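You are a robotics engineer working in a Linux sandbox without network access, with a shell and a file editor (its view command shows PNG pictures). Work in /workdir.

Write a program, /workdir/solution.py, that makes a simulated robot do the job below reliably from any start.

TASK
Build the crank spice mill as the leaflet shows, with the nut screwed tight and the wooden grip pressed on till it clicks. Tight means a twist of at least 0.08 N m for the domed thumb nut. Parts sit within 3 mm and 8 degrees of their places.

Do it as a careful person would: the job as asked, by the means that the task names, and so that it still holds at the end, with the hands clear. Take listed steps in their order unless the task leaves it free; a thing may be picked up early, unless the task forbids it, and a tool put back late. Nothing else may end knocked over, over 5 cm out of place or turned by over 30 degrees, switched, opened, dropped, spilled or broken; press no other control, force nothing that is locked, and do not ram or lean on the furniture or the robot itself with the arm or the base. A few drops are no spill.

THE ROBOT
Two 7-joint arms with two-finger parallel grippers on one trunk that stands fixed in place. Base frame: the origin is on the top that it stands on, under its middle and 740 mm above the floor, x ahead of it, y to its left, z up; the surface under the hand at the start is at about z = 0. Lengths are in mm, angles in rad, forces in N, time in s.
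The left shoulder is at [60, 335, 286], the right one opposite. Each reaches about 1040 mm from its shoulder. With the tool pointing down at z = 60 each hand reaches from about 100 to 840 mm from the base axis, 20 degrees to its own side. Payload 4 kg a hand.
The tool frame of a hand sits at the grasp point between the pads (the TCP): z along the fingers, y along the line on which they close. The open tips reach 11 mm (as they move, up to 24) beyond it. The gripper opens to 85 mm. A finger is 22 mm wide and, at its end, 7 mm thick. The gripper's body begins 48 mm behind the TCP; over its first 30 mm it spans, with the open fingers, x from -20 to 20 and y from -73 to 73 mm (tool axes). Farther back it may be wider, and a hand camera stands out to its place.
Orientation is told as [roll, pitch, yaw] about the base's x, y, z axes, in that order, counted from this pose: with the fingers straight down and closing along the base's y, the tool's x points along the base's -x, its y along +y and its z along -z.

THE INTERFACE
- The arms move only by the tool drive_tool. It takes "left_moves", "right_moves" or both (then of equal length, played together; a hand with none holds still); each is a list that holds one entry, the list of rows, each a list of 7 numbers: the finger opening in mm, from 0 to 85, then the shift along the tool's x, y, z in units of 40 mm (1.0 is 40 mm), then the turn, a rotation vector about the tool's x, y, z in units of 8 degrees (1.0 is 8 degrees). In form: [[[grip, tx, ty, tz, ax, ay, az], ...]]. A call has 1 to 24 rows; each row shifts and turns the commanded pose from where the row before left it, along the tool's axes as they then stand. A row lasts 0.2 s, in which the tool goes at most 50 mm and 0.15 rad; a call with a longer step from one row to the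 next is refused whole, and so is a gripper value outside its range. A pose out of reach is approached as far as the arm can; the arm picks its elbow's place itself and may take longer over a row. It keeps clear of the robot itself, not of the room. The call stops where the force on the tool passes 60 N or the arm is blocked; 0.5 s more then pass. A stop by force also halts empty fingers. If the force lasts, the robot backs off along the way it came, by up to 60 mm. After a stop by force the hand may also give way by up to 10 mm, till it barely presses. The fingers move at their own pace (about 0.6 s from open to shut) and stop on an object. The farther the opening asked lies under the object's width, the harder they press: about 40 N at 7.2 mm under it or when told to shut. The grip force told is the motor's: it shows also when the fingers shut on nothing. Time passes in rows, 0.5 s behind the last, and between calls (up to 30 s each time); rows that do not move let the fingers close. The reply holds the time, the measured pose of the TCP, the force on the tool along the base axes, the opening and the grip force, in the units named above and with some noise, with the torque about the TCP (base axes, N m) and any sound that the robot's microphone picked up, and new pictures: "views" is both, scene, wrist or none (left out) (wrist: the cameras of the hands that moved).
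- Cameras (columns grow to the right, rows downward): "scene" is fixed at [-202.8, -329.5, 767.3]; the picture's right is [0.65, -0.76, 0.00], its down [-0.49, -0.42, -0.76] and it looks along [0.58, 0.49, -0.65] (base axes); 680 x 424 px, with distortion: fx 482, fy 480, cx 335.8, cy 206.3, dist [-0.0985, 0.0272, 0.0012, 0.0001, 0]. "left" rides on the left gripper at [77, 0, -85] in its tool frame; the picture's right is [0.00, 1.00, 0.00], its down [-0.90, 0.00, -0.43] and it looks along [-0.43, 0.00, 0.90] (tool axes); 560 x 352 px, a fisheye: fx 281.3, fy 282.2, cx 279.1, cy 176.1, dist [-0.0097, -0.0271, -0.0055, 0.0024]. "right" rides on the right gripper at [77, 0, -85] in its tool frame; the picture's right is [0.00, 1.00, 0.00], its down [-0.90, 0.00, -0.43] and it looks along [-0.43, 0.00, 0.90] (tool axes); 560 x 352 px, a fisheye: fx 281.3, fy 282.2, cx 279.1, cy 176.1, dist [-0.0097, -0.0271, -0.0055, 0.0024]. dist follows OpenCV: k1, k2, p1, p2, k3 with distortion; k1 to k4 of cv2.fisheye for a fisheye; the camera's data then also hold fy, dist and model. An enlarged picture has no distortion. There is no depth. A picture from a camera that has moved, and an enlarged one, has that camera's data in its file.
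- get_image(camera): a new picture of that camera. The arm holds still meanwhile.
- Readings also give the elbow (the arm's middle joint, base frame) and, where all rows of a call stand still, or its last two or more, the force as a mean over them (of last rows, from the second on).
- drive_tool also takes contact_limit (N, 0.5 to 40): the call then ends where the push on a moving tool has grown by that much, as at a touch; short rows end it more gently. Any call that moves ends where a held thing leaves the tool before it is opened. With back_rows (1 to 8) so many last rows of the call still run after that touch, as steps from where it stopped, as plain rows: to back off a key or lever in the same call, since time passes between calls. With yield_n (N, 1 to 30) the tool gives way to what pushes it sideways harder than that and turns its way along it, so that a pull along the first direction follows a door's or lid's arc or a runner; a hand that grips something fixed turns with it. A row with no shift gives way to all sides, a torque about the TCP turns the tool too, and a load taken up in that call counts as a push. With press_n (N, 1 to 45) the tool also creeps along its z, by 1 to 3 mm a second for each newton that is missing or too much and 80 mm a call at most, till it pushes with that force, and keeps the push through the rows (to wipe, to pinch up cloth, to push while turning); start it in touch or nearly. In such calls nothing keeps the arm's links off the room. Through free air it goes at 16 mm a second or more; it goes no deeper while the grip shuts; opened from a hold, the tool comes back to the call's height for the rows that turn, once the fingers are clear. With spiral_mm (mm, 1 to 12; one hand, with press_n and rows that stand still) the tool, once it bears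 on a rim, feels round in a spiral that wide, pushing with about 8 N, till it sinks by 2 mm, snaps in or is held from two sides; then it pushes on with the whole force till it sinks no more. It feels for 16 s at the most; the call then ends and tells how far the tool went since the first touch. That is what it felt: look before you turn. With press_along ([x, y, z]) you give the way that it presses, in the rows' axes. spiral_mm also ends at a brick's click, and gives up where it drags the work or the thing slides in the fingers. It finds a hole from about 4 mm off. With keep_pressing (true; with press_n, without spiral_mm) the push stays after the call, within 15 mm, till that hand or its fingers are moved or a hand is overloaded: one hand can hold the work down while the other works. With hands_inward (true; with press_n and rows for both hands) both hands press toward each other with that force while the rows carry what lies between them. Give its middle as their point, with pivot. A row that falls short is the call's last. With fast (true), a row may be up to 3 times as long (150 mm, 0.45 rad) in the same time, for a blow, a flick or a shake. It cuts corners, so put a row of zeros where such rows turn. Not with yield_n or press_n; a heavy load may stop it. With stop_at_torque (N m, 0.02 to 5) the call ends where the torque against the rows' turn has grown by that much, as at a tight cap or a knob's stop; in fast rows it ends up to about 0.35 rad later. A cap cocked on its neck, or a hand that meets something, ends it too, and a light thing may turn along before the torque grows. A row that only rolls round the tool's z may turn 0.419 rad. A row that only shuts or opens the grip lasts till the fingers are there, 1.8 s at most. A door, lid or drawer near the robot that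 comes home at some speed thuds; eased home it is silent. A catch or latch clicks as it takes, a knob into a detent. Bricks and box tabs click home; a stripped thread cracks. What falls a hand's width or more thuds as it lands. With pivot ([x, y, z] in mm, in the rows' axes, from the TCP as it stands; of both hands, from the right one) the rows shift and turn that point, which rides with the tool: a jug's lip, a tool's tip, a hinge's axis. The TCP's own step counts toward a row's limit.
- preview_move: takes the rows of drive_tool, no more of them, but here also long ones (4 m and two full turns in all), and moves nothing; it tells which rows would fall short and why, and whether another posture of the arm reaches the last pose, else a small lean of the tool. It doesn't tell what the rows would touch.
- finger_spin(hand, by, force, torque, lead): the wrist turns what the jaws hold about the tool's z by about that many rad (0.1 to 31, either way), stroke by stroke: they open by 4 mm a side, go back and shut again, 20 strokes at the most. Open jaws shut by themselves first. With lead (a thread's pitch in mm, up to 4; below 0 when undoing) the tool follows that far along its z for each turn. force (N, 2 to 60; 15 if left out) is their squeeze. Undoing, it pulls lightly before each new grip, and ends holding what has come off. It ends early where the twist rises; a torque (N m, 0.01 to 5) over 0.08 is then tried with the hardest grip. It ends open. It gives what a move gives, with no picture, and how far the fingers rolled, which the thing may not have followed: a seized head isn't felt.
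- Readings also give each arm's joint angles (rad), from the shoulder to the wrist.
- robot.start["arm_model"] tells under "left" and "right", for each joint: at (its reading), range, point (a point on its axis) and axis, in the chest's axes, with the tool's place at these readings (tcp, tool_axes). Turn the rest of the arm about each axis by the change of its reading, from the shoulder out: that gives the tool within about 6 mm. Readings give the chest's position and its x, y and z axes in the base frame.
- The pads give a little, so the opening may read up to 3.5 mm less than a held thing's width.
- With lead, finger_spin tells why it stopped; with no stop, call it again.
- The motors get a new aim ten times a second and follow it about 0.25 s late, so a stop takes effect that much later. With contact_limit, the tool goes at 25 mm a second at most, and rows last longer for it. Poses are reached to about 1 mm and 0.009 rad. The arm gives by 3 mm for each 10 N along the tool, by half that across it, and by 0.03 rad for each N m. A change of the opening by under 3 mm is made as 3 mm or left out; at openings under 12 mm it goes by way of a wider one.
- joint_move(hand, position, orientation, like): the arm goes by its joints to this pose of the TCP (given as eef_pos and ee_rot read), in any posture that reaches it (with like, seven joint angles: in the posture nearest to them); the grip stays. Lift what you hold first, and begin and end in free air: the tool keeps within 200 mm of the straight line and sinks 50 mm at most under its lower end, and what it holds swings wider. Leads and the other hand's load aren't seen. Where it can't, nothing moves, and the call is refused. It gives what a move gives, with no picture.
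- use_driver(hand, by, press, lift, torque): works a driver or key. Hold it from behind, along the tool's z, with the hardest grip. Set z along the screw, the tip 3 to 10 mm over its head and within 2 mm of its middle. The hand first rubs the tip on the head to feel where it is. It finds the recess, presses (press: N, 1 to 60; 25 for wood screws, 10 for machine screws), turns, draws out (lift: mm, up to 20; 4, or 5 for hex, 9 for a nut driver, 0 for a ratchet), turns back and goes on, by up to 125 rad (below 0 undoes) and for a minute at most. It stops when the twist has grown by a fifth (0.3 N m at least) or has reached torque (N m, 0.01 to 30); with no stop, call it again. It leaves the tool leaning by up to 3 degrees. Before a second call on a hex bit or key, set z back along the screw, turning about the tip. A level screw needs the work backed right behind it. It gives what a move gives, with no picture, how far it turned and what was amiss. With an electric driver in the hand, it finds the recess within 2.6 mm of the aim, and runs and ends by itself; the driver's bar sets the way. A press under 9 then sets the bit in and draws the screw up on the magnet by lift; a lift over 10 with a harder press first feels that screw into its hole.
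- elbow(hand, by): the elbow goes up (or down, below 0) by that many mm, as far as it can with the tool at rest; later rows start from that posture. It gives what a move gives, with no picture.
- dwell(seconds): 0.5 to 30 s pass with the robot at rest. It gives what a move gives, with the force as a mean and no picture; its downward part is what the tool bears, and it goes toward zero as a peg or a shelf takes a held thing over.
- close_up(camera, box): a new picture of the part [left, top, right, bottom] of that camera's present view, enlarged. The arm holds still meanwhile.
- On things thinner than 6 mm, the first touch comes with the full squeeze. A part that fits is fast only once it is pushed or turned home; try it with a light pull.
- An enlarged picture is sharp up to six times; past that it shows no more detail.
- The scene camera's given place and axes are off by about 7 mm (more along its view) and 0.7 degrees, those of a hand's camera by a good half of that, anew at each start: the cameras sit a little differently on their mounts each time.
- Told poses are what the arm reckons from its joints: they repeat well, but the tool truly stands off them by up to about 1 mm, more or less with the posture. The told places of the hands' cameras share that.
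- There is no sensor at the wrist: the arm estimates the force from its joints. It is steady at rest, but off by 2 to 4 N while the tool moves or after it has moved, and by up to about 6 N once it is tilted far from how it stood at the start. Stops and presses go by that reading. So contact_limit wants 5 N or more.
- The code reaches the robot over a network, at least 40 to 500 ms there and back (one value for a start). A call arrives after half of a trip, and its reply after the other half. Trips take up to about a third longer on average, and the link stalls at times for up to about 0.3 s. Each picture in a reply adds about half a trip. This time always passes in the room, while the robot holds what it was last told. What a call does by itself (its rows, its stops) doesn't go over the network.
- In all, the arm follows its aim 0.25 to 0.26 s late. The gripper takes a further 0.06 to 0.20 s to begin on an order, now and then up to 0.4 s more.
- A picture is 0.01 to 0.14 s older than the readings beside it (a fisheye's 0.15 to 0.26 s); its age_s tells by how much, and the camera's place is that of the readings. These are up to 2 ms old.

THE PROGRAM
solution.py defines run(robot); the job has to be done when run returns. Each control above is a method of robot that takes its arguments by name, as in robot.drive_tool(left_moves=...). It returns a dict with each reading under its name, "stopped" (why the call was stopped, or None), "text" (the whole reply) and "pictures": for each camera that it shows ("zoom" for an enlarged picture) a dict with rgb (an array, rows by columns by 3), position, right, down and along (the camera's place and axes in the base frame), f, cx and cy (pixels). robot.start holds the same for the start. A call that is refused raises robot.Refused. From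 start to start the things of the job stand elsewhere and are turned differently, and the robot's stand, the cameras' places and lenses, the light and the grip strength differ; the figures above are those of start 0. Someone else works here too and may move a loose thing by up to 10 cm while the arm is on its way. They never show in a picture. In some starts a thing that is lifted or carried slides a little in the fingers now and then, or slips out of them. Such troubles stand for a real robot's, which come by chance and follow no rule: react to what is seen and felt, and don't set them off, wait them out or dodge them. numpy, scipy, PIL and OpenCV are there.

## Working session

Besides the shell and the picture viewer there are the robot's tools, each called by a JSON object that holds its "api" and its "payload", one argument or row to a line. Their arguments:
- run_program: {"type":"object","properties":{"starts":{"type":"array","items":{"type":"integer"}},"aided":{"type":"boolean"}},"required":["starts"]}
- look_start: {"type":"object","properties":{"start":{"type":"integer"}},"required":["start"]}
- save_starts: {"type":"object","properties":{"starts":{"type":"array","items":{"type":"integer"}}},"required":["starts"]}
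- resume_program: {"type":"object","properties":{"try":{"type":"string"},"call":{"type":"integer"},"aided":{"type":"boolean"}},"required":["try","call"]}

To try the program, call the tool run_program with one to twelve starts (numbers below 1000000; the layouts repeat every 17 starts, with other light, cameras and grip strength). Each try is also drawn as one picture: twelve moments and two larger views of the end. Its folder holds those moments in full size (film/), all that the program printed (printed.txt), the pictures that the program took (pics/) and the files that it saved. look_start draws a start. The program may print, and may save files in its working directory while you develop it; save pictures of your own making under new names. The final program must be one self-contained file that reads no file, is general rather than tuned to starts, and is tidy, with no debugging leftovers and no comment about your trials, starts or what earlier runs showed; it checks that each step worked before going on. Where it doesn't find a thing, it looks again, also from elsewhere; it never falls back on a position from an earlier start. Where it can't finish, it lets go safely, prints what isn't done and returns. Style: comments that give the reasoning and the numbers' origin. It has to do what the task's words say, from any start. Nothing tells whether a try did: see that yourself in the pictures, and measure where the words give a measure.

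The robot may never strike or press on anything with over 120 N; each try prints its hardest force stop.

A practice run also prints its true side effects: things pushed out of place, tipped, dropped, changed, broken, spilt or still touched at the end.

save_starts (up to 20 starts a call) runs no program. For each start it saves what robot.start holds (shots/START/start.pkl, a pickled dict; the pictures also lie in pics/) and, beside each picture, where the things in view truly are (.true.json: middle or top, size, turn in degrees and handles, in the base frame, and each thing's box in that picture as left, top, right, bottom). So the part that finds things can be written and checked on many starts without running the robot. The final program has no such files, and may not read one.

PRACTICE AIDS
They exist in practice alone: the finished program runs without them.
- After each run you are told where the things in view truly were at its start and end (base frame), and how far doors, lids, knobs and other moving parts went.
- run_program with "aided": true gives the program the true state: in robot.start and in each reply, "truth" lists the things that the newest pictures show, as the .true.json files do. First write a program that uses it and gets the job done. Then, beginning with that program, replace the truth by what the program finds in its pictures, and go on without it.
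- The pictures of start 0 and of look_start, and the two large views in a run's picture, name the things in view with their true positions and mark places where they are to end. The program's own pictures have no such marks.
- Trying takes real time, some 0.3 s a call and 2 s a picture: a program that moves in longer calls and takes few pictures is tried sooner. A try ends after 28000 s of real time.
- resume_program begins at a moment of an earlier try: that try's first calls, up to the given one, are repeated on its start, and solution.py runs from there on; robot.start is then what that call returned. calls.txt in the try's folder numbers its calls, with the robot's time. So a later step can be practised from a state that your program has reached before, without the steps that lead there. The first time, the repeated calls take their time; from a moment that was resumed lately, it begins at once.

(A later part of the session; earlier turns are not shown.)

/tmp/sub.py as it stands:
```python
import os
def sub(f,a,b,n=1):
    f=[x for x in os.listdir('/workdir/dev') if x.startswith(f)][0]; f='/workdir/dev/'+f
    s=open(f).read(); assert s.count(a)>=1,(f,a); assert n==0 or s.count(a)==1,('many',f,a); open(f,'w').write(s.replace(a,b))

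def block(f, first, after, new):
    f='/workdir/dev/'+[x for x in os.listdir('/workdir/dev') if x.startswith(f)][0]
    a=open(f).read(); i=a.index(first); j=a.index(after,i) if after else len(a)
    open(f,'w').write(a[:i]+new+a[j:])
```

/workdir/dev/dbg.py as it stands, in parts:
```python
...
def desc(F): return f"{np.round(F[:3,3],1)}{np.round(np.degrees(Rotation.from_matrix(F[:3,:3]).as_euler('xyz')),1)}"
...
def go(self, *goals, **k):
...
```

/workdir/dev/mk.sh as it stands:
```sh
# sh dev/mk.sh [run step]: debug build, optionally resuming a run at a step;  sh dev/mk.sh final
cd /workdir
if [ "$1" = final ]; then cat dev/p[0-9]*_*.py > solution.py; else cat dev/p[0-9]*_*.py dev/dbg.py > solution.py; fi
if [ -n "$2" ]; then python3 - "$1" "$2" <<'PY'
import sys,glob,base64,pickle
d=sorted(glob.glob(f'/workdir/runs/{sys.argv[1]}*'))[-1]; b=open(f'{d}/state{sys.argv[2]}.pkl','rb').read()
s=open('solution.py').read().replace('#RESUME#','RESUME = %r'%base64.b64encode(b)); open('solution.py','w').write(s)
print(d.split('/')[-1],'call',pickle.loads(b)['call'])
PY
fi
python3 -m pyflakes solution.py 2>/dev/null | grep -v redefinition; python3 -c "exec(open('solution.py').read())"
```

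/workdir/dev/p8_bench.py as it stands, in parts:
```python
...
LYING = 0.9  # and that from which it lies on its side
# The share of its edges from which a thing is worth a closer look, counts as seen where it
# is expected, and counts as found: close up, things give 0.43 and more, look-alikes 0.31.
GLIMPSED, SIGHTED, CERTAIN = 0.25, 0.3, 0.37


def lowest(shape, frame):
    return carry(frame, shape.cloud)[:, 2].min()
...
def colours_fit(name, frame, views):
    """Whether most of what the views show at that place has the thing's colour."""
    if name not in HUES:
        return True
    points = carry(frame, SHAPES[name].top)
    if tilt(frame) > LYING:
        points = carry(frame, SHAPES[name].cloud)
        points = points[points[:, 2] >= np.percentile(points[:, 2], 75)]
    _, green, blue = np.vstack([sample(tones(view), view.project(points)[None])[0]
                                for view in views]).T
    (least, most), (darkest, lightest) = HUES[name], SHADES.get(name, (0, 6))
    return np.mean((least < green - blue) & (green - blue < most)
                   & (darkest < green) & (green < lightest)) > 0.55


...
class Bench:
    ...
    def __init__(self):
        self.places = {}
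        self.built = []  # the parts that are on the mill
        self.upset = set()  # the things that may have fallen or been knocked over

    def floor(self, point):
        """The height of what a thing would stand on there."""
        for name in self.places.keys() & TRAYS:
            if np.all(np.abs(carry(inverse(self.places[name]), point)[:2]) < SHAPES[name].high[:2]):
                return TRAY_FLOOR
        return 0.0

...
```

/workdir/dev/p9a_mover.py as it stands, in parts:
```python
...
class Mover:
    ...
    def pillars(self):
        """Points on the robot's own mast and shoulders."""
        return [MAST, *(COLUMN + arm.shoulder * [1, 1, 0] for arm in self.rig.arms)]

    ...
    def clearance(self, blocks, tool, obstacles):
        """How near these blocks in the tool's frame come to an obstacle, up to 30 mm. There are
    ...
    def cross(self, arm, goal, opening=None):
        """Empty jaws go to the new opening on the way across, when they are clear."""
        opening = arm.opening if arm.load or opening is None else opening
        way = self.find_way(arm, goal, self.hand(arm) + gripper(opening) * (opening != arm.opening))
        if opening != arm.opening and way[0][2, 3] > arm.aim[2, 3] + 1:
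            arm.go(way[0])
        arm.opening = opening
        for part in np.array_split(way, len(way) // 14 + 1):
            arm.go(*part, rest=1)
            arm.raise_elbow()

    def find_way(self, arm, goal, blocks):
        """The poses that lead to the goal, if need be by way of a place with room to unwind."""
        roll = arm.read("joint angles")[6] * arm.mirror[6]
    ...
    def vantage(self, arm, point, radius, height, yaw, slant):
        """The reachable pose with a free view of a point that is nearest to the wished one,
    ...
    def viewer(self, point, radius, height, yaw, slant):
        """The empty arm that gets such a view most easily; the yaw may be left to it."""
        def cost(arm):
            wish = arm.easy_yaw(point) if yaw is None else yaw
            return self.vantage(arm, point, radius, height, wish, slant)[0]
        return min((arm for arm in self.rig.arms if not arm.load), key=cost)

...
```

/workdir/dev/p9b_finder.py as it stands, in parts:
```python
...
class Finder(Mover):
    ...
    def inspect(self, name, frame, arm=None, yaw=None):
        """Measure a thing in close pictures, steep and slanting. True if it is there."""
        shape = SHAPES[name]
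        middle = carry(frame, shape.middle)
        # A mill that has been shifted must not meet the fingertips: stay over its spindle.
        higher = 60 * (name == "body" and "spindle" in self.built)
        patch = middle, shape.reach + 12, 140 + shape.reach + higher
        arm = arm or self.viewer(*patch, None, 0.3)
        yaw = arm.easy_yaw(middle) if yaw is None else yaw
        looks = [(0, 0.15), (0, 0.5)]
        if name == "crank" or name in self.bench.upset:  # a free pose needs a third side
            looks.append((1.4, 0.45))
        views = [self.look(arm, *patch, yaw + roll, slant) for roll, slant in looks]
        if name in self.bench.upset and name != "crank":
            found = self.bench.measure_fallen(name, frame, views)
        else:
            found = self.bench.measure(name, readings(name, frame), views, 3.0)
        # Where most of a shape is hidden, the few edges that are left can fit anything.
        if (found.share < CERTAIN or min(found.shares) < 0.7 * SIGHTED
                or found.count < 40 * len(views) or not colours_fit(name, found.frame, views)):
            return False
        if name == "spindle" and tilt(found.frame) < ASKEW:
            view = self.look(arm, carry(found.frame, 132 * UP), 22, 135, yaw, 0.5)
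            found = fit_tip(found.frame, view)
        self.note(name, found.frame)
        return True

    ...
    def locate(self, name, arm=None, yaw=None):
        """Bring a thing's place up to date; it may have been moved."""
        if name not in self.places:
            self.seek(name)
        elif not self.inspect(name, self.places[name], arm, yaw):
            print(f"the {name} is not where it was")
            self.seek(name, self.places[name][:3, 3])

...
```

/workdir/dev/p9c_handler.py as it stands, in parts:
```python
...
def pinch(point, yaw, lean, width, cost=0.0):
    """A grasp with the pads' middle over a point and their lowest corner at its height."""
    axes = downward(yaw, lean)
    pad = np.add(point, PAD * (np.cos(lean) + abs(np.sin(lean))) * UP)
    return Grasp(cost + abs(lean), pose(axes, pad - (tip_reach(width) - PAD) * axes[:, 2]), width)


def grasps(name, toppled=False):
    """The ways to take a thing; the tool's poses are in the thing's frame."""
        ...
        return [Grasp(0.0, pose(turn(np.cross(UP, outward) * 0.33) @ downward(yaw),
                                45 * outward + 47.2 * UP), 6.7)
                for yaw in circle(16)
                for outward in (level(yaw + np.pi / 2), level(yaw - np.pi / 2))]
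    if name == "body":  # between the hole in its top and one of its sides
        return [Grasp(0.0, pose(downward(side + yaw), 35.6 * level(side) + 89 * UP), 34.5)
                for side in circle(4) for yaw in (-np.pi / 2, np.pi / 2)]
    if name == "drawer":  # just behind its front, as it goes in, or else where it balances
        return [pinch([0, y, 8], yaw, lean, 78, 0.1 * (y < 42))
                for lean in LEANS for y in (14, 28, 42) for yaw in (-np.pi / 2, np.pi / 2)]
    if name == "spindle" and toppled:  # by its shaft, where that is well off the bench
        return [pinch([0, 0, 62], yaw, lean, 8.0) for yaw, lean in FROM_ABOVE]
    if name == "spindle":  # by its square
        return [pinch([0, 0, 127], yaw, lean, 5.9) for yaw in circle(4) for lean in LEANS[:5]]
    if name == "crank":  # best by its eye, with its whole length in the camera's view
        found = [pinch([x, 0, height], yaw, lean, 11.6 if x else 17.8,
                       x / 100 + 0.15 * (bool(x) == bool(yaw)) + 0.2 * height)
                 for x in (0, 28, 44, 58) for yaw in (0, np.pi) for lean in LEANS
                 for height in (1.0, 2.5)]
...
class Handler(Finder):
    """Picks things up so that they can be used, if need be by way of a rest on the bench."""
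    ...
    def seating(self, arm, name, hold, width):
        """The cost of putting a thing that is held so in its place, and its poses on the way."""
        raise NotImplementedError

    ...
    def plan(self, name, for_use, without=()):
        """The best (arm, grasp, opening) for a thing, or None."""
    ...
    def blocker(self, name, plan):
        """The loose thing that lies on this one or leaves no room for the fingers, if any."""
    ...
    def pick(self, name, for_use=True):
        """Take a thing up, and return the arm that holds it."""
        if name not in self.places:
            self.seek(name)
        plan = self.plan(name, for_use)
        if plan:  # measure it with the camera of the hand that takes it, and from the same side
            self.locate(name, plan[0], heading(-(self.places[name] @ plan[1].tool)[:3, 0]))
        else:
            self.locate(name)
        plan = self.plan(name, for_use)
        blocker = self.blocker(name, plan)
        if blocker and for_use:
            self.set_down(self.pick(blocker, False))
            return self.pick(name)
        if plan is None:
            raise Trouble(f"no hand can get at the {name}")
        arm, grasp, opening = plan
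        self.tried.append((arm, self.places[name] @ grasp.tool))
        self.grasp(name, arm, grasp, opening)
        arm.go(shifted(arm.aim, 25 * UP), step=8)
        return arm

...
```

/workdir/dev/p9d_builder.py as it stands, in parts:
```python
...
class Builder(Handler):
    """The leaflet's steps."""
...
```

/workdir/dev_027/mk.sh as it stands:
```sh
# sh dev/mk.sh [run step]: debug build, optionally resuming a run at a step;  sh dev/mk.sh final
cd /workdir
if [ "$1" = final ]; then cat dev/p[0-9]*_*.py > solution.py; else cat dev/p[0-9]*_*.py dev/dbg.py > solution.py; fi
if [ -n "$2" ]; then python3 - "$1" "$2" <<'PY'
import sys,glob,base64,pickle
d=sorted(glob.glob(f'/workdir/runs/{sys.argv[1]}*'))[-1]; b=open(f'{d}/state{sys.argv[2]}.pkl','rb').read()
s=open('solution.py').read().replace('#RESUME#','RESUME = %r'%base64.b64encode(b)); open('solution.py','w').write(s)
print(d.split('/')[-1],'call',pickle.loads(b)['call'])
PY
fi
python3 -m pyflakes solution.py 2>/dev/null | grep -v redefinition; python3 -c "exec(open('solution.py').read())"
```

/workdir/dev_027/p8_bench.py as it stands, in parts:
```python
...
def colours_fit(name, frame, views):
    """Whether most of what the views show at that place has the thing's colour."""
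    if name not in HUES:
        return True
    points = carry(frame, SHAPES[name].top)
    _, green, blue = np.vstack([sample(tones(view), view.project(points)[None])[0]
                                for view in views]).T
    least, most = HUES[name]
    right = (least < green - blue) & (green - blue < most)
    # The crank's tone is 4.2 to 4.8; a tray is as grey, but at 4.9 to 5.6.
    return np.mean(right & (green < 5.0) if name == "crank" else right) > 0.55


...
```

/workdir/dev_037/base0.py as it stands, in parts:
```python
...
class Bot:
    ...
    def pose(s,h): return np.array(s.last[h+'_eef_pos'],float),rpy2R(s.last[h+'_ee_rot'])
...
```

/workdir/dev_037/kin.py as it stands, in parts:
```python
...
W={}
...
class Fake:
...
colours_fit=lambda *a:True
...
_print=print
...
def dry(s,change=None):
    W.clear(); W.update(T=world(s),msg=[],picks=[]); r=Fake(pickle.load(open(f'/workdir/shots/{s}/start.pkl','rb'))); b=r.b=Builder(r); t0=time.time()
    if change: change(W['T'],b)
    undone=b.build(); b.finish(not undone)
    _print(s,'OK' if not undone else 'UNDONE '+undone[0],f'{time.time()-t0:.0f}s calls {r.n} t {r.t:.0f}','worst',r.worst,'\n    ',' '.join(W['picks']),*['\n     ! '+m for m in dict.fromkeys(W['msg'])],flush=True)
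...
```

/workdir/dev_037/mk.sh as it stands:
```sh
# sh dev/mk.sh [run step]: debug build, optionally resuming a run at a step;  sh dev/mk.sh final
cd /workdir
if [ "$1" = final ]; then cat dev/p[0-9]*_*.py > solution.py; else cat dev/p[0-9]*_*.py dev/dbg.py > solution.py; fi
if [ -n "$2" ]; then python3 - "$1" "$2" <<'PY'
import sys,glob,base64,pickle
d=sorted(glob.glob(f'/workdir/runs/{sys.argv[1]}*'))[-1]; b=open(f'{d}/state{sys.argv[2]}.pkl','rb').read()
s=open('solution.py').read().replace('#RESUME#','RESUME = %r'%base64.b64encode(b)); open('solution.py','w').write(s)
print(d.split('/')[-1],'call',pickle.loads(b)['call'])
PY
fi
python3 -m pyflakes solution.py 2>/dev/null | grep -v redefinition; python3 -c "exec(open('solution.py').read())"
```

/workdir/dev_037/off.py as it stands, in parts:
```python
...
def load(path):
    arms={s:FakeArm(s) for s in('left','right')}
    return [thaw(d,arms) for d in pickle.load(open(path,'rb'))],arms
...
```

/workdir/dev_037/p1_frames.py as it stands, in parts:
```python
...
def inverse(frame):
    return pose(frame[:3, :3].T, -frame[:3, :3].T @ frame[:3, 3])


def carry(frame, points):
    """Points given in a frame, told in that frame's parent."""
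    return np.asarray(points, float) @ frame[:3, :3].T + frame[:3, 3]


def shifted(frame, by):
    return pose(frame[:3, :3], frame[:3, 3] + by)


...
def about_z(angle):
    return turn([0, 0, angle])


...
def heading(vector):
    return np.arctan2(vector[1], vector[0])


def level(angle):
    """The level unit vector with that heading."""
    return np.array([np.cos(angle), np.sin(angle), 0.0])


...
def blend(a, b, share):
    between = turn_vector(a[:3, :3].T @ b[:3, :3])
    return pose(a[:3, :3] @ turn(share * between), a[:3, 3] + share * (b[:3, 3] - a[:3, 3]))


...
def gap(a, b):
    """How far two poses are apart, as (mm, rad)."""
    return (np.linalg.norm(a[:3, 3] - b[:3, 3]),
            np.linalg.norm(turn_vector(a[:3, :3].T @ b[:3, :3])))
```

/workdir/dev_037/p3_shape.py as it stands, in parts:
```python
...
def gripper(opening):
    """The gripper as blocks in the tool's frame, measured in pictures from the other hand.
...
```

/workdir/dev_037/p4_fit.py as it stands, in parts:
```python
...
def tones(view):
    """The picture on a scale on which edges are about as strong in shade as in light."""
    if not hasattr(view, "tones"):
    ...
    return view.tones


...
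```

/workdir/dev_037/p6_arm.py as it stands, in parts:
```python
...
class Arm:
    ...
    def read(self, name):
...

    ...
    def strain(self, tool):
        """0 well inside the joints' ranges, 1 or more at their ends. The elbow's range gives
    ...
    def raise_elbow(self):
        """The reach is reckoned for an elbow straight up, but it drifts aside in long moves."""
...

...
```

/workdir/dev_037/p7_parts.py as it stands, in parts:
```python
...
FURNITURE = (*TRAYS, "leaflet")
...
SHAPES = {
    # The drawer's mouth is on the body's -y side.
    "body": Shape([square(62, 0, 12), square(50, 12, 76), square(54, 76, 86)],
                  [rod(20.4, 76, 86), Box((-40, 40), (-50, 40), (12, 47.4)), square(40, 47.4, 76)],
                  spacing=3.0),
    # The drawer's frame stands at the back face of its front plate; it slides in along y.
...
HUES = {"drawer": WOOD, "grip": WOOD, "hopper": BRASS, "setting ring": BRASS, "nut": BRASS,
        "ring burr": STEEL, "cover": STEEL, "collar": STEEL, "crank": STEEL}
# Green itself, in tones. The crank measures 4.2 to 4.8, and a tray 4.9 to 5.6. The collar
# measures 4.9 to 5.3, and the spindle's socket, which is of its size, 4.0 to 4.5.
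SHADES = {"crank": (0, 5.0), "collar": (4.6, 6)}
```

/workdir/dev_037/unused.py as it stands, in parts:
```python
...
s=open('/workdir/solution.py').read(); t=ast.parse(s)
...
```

```bash
cd /workdir; cp -r dev dev_040; python3 - <<'EOF'
exec(open('/tmp/sub.py').read())
sub('p9a', '''            arm.go(*part, rest=1)
            arm.raise_elbow()
''', '''            arm.go(*part, rest=1)
            # An aim that was taken from a reading 0.009 rad off strays 5 mm across the bench.
            arm.aim = blend(arm.aim, arm.pose, 0.5)
            arm.raise_elbow()
''')
block('p7', "# Green itself, in tones.", None, '''# Green itself, in tones, for the dark crank: it measures 4.0 to 4.8, and a tray 4.9 to 5.6.
LIGHTEST = {"crank": 5.0}
''')
sub('p8', '''    (least, most), (darkest, lightest) = HUES[name], SHADES.get(name, (0, 6))
    return np.mean((least < green - blue) & (green - blue < most)
                   & (darkest < green) & (green < lightest)) > 0.55
''', '''    least, most = HUES[name]
    return np.mean((least < green - blue) & (green - blue < most)
                   & (green < LIGHTEST.get(name, np.inf))) > 0.55
''')
sub('p8', '''# The share of its edges from which a thing is worth a closer look, counts as seen where it
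# is expected, and counts as found: close up, things give 0.43 and more, look-alikes 0.31.
GLIMPSED, SIGHTED, CERTAIN = 0.25, 0.3, 0.37
''', '''# The share of its edges from which a thing is worth a closer look, counts as seen where it
# is expected, counts as found, and does so even in an odd colour, as polished metal may have.
# Close up, things give 0.43 and more, and look-alikes 0.31.
GLIMPSED, SIGHTED, CERTAIN, PLAIN = 0.25, 0.3, 0.37, 0.55
NEAR_EDGE = -30.0  # the bench ends just behind the robot's mast
''')
sub('p8', '''        self.upset = set()  # the things that may have fallen or been knocked over
''', '''        self.upset = set()  # the things that may have fallen or been knocked over
        self.socket = None  # where the spindle stood; what held it looks much like the collar
''')
sub('p8', '''        points = carry(frame, SHAPES[name].top)
        if "leaflet" in self.places:
''', '''        if name == "collar" and self.socket is not None and gap(frame, self.socket)[0] < 12:
            return True
        points = carry(frame, SHAPES[name].top)
        if points[:, 0].mean() < NEAR_EDGE:
            return True
        if "leaflet" in self.places:
''')
sub('p9b', '''                self.locate(name)

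    def first_sight''', '''                self.locate(name)
        self.bench.socket = self.places["spindle"]

    def first_sight''')
sub('p9b', '''        if (found.share < CERTAIN or min(found.shares) < 0.7 * SIGHTED
                or found.count < 40 * len(views) or not colours_fit(name, found.frame, views)):
            return False
''', '''        needed = CERTAIN if colours_fit(name, found.frame, views) else PLAIN
        if (found.share < needed or min(found.shares) < 0.7 * SIGHTED
                or found.count < 40 * len(views)):
            return False
''')
sub('p9c', '''        return [pinch([0, y, 8], yaw, lean, 78, 0.1 * (y < 42))
                for lean in LEANS for y in (14, 28, 42) for yaw in (-np.pi / 2, np.pi / 2)]
''', '''        return [pinch([0, y, height], yaw, lean, 78, 0.1 * (y < 42) + 0.5 * (height > 8))
                for height in (8, 17)  # the higher grasps clear a tray's rim
                for lean in LEANS for y in (14, 28, 42) for yaw in (-np.pi / 2, np.pi / 2)]
''')
EOF
cat > dev/mc.py <<'EOF'
"""python3 dev/mc.py n layout...: move each part at random just before its pick; is there a plan?"""
src=open('/workdir/dev/kin.py').read().split("if __name__")[0]; exec(src)
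from scipy.spatial import cKDTree
N=int(sys.argv[1]); rng=np.random.default_rng(int(sys.argv[2])+int(os.environ.get('SEED',0))); ONLY=os.environ.get('ONLY'); R=[]
_pick=Handler.pick
def pick(s,name,for_use=True):
    if for_use and name not in W.setdefault('seen',set()) and name!='spindle' and (not ONLY or name in ONLY.split(',')):
        W['seen'].add(name); home=s.places[name]; sh=SHAPES[name]
        others=np.vstack([carry(F,SHAPES[n].cloud) for n,F in s.places.items() if n!=name]+s.pillars())
        others=others[others[:,2]<60]; tree=cKDTree(others[:,:2]); k=0
        for _ in range(400):
            F=shifted(home,rng.uniform(30,100)*level(rng.uniform(0,7)))
            if name=='crank': F=pose(about_z(heading(F[:3,0])),F[:3,3])
            pts=carry(F,sh.cloud); F[2,3]=s.bench.floor(pts.mean(0))
            if tree.query(pts[:,:2])[0].min()<float(os.environ.get('GAP',5)) or pts[:,0].min()<-30: continue
            if any(np.linalg.norm(carry(P,SHAPES[n].middle)[:2]-pts.mean(0)[:2])<min(SHAPES[n].high[:2]) for n,P in s.places.items() if n not in (name,*FURNITURE)): continue
            s.places[name]=F; p=s.plan(name,True)
            try: b=s.blocker(name,p); res='blocker' if b else 'ok'
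            except Trouble: res='NONE'
            if res=='ok':
                try: s.find_way; arm,g,o=p; res='ok' if s.seating(arm,name,inverse(g.tool),g.width)[0]<np.inf else 'regrasp'
                except Trouble: pass
            if s.vantage(s.viewer(carry(F,sh.middle),sh.reach+12,140+sh.reach,None,.3),carry(F,sh.middle),sh.reach+12,140+sh.reach,0,.3)[1] is None: res='NOVIEW'
            R.append((W['L'],name,res))
            if res in('NONE','NOVIEW'): _print('  ',W['L'],name,res,desc(F),'gap',round(tree.query(pts[:,:2])[0].min(),1),flush=True); pickle.dump(dict(places=dict(s.places),built=list(s.built),site=s.site,middle=s.middle,parks={a.side:p for a,p in s.parks.items()},name=name,L=W['L']),open(f'/tmp/mc_{W["L"]}_{name}_{k}.pkl','wb'))
            k+=1
            if k==N: break
        s.places[name]=home
    return _pick(s,name,for_use)
Handler.pick=pick
for L in sys.argv[2:]:
    def ch(T,b): W['L']=int(L)
    _p=_print; dry(int(L),ch)
import collections
_print(sorted(collections.Counter((n,r) for _,n,r in R).items()))
EOF
sh dev/mk.sh final; python3 dev/unused.py; awk 'length>100' dev/p[0-9]*_*.py; rm -f /tmp/mc_*; (OMP_NUM_THREADS=1 python3 dev/mc.py 8 0 1 2 3 4 5 6 7 8 > /tmp/mc0.txt 2>&1 &); (OMP_NUM_THREADS=1 python3 dev/mc.py 8 9 10 11 12 13 14 15 16 > /tmp/mc1.txt 2>&1 &); sleep 560; cat /tmp/mc0.txt /tmp/mc1.txt | grep -v "body:" | cut -c1-150
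```

```text
unused ['run']
seating {'width', 'arm', 'name', 'hold'}
undefined set()
0 OK 214s calls 293 t 757 worst (0.56, 'left', 'survey', [281.0, 268.0, 277.0], [-0.3, 0.1, 0.0, 1.9, -0.0, 1.4, -0.0], 431) 
1 OK 164s calls 316 t 851 worst (0.59, 'left', 'survey', [371.0, 300.0, 250.0], [-0.1, 0.1, 0.0, 2.0, 0.0, 1.1, 0.0], 416) 
2 OK 179s calls 287 t 745 worst (0.59, 'left', 'survey', [371.0, 297.0, 250.0], [-0.1, 0.1, 0.0, 2.0, 0.0, 1.1, 0.0], 416) 
     draw:l ring:r spin:l hopp:l cove:r coll:r sett:r cran:r cran:r nut:r grip:r0.4 nut:r
9 OK 195s calls 281 t 748 worst (0.63, 'right', 'setting ring', [364.0, -386.0, 249.0], [-0.2, 0.1, 0.0, 2.0, 0.0, 1.1, 1.8], 413) 
10 OK 219s calls 299 t 802 worst (0.89, 'right', 'setting ring', [346.0, -317.0, 249.0], [0.0, 0.0, 0.0, 2.0, -0.0, 1.1, -0.8], 396) 
```

```bash
sleep 575; cat /tmp/mc0.txt /tmp/mc1.txt | grep -v "draw:" | cut -c1-100
```

```text
0 OK 214s calls 293 t 757 worst (0.56, 'left', 'survey', [281.0, 268.0, 277.0], [-0.3, 0.1, 0.0, 1.9
1 OK 164s calls 316 t 851 worst (0.59, 'left', 'survey', [371.0, 300.0, 250.0], [-0.1, 0.1, 0.0, 2.0
2 OK 179s calls 287 t 745 worst (0.59, 'left', 'survey', [371.0, 297.0, 250.0], [-0.1, 0.1, 0.0, 2.0
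3 OK 225s calls 290 t 751 worst (0.73, 'right', 'press_grip_on', [212.0, -342.0, 258.0], [-0.0, 0.1,
4 OK 176s calls 296 t 767 worst (0.53, 'left', 'slide_drawer_in', [272.0, 304.0, 159.0], [-0.1, 0.1,
   5 drawer NONE [219.12 387.96   4.  ] [  0.   0. -90.] gap 7.1
   5 drawer NONE [229.78 367.12   4.  ] [  0.   0. -90.] gap 5.3
   5 drawer NONE [239.77 387.71   4.  ] [  0.   0. -90.] gap 7.3
   5 drawer NONE [205.02 387.56   4.  ] [  0.   0. -90.] gap 9.7
   5 drawer NONE [229.86 387.02   4.  ] [  0.   0. -90.] gap 8.0
   5 drawer NONE [246.52 370.9    4.  ] [  0.   0. -90.] gap 9.1
   5 drawer NONE [206.33 378.69   4.  ] [  0.   0. -90.] gap 16.9
   5 drawer NONE [213.98 380.11   4.  ] [  0.   0. -90.] gap 15.2
9 OK 195s calls 281 t 748 worst (0.63, 'right', 'setting ring', [364.0, -386.0, 249.0], [-0.2, 0.1, 
10 OK 219s calls 299 t 802 worst (0.89, 'right', 'setting ring', [346.0, -317.0, 249.0], [0.0, 0.0, 
11 OK 155s calls 316 t 826 worst (0.79, 'right', 'press_grip_on', [161.0, -236.0, 36.0], [0.5, 0.6, 
12 OK 240s calls 304 t 793 worst (0.87, 'left', 'cover', [350.0, 268.0, 265.0], [-0.2, 0.0, 0.0, 2.0
13 OK 169s calls 298 t 784 worst (0.57, 'left', 'survey', [371.0, 285.0, 250.0], [-0.1, 0.1, 0.0, 2.
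14 OK 172s calls 300 t 778 worst (0.76, 'right', 'crank', [359.0, -430.0, 252.0], [-0.2, 0.0, 0.0, 2
```

```bash
sleep 570; cat /tmp/mc0.txt /tmp/mc1.txt | grep -v "draw:" | grep -v " OK " | cut -c1-900; pgrep -f mc.py
```

```text
   5 drawer NONE [219.12 387.96   4.  ] [  0.   0. -90.] gap 7.1
   5 drawer NONE [229.78 367.12   4.  ] [  0.   0. -90.] gap 5.3
   5 drawer NONE [239.77 387.71   4.  ] [  0.   0. -90.] gap 7.3
   5 drawer NONE [205.02 387.56   4.  ] [  0.   0. -90.] gap 9.7
   5 drawer NONE [229.86 387.02   4.  ] [  0.   0. -90.] gap 8.0
   5 drawer NONE [246.52 370.9    4.  ] [  0.   0. -90.] gap 9.1
   5 drawer NONE [206.33 378.69   4.  ] [  0.   0. -90.] gap 16.9
   5 drawer NONE [213.98 380.11   4.  ] [  0.   0. -90.] gap 15.2
   8 drawer NONE [362.28 380.78   4.  ] [  0.   0. -90.] gap 14.3
[(('collar', 'blocker'), 1), (('collar', 'ok'), 69), (('collar', 'regrasp'), 2), (('cover', 'ok'), 72), (('crank', 'ok'), 63), (('crank', 'regrasp'), 9), (('drawer', 'NONE'), 9), (('drawer', 'blocker'), 1), (('drawer', 'ok'), 38), (('drawer', 'regrasp'), 24), (('grip', 'ok'), 61), (('grip', 'regrasp'), 11), (('hopper', 'ok'), 72), (('nut', 'ok'), 69), (('nut', 'regrasp'), 3), (('ring burr', 'ok'), 63), (('ring burr', 'regrasp'), 9), (('setting ring', 'ok'), 72)]
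[(('collar', 'ok'), 63), (('collar', 'regrasp'), 1), (('cover', 'ok'), 64), (('crank', 'ok'), 57), (('crank', 'regrasp'), 7), (('drawer', 'ok'), 51), (('drawer', 'regrasp'), 13), (('grip', 'ok'), 57), (('grip', 'regrasp'), 7), (('hopper', 'ok'), 64), (('nut', 'ok'), 56), (('nut', 'regrasp'), 8), (('ring burr', 'ok'), 63), (('ring burr', 'regrasp'), 1), (('setting ring', 'ok'), 64)]
```

```bash
cd /workdir; cat > /tmp/why.py <<'EOF'
src=open('/workdir/dev/kin.py').read().split("if __name__")[0]; exec(src)
for f in sys.argv[1:]:
    st=pickle.load(open(f,'rb')); r=Fake(pickle.load(open(f'/workdir/shots/{st["L"]}/start.pkl','rb'))); s=r.b=Builder(r)
    s.places.update(st['places']); s.built+=st['built']; s.site=st['site']; s.middle=st['middle']; s.parks={a:st['parks'][a.side] for a in s.rig.arms}
    name=st['name']; F=s.places[name]; _print(f,desc(F),'plan',(lambda p:p and (p[0].side,desc(p[1].tool),p[2]))(s.plan(name,True)))
    if os.environ.get('V'):
      rows=[]
      for arm in s.rig.arms:
        for g in grasps(name):
            tool=F@g.tool; stn=arm.strain(tool)
            cl={n:s.clearance(gripper(85)+gripper(g.width)[4:],tool,carry(P,SHAPES[n].cloud)) for n,P in s.places.items() if n!=name}|{'pillars':s.clearance(gripper(85),tool,np.vstack(s.pillars()))}
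            n=min(cl,key=cl.get)
            if stn<1.1: rows.append((arm.side,desc(g.tool),round(stn,2),n,round(cl[n],1)))
      for x in rows[:int(os.environ['V'])]: _print('   ',*x)
EOF
V=26 OMP_NUM_THREADS=1 python3 /tmp/why.py /tmp/mc_5_drawer_7.pkl; V=14 OMP_NUM_THREADS=1 python3 /tmp/why.py /tmp/mc_8_drawer_*.pkl
```

```text
/tmp/mc_5_drawer_7.pkl [213.98 380.11   4.  ] [  0.   0. -90.] plan None
    left [-0.   14.63 23.83] [180.    14.32  90.  ] 1.02 burr tray 7.6
    left [-0.   28.63 23.83] [180.    14.32  90.  ] 0.77 hopper 2.1
    left [-0.   42.63 23.83] [180.    14.32  90.  ] 0.53 spindle -8.9
    left [-0.   15.1  24.96] [180.    25.78  90.  ] 0.02 spindle -0.5
    left [-0.   29.1  24.96] [180.    25.78  90.  ] 0.0 spindle -11.0
    left [-0.   43.1  24.96] [180.    25.78  90.  ] 0.0 spindle -21.2
    left [-0.   15.53 25.43] [180.    37.24  90.  ] 0.0 spindle -9.7
    left [-0.   29.53 25.43] [180.    37.24  90.  ] 0.0 spindle -18.7
    left [-0.   43.53 25.43] [180.    37.24  90.  ] 0.0 spindle -24.8
    left [-0.   14.63 32.83] [180.    14.32  90.  ] 0.99 burr tray 14.7
    left [-0.   28.63 32.83] [180.    14.32  90.  ] 0.74 spindle 3.6
    left [-0.   42.63 32.83] [180.    14.32  90.  ] 0.5 spindle -9.0
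    left [-0.   15.1  33.96] [180.    25.78  90.  ] 0.01 spindle -0.7
    left [-0.   29.1  33.96] [180.    25.78  90.  ] 0.0 spindle -11.2
    left [-0.   43.1  33.96] [180.    25.78  90.  ] 0.0 spindle -21.2
    left [-0.   15.53 34.43] [180.    37.24  90.  ] 0.0 spindle -9.3
    left [-0.   29.53 34.43] [180.    37.24  90.  ] 0.0 spindle -19.0
    left [-0.   43.53 34.43] [180.    37.24  90.  ] 0.0 spindle -21.2
    right [ 0.   14.   21.53] [-180.    0.   90.] 1.08 burr tray 7.3
    right [ 0.   14.   21.53] [180.   0. -90.] 1.08 burr tray 7.3
    right [ 0.   14.   30.53] [-180.    0.   90.] 1.09 burr tray 14.3
    right [ 0.   14.   30.53] [180.   0. -90.] 1.09 burr tray 14.3
/tmp/mc_8_drawer_5.pkl [362.28 380.78   4.  ] [  0.   0. -90.] plan None
    left [ 0.   14.   21.53] [-180.    0.   90.] 0.0 spindle -2.2
    left [ 0.   28.   21.53] [-180.    0.   90.] 0.0 spindle -16.2
    left [ 0.   42.   21.53] [-180.    0.   90.] 0.0 spindle -21.9
    left [-0.   14.63 23.83] [180.    14.32  90.  ] 0.0 spindle -20.8
    left [-0.   28.63 23.83] [180.    14.32  90.  ] 0.0 spindle -20.8
    left [-0.   42.63 23.83] [180.    14.32  90.  ] 0.0 spindle -16.4
    left [ 0.   27.37 23.83] [180.   -14.32  90.  ] 0.88 hopper -1.2
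    left [ 0.   41.37 23.83] [180.   -14.32  90.  ] 0.64 spindle -3.7
    left [-0.   15.1  24.96] [180.    25.78  90.  ] 0.0 spindle -20.8
    left [-0.   29.1  24.96] [180.    25.78  90.  ] 0.0 spindle -22.8
    left [-0.   43.1  24.96] [180.    25.78  90.  ] 0.0 spindle -35.4
    left [-0.   15.53 25.43] [180.    37.24  90.  ] 0.0 spindle -40.9
    left [-0.   29.53 25.43] [180.    37.24  90.  ] 0.0 spindle -42.8
    left [-0.   43.53 25.43] [180.    37.24  90.  ] 0.0 spindle -34.7
```

```bash
cd /workdir; ls; ls dev; wc -l dev/p*_*.py solution.py; cat dev/mk.sh
```

```text
dev
dev_027
dev_028b
dev_029
dev_030
dev_031
dev_037
dev_040
log.txt
pics
runs
shots
solution.py
start0
M.pkl
ba.py
base0.py
dbg.py
kin.py
layouts.py
lg.sh
mc.py
mk.sh
models0.py
mont.py
off.py
old
ov.py
p1_frames.py
p2_view.py
p3_shape.py
p4_fit.py
p5_chart.py
p6_arm.py
p7_parts.py
p8_bench.py
p9a_mover.py
p9b_finder.py
p9c_handler.py
p9d_builder.py
pr.sh
sheet.py
unused.py
   125 dev/p1_frames.py
    65 dev/p2_view.py
   211 dev/p3_shape.py
   145 dev/p4_fit.py
    98 dev/p5_chart.py
   257 dev/p6_arm.py
    90 dev/p7_parts.py
   193 dev/p8_bench.py
   206 dev/p9a_mover.py
   202 dev/p9b_finder.py
   348 dev/p9c_handler.py
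   614 dev/p9d_builder.py
  2554 solution.py
  5108 total
# sh dev/mk.sh [run step]: debug build, optionally resuming a run at a step;  sh dev/mk.sh final
cd /workdir
if [ "$1" = final ]; then cat dev/p[0-9]*_*.py > solution.py; else cat dev/p[0-9]*_*.py dev/dbg.py > solution.py; fi
if [ -n "$2" ]; then python3 - "$1" "$2" <<'PY'
import sys,glob,base64,pickle
d=sorted(glob.glob(f'/workdir/runs/{sys.argv[1]}*'))[-1]; b=open(f'{d}/state{sys.argv[2]}.pkl','rb').read()
s=open('solution.py').read().replace('#RESUME#','RESUME = %r'%base64.b64encode(b)); open('solution.py','w').write(s)
print(d.split('/')[-1],'call',pickle.loads(b)['call'])
PY
fi
python3 -m pyflakes solution.py 2>/dev/null | grep -v redefinition; python3 -c "exec(open('solution.py').read())"
```

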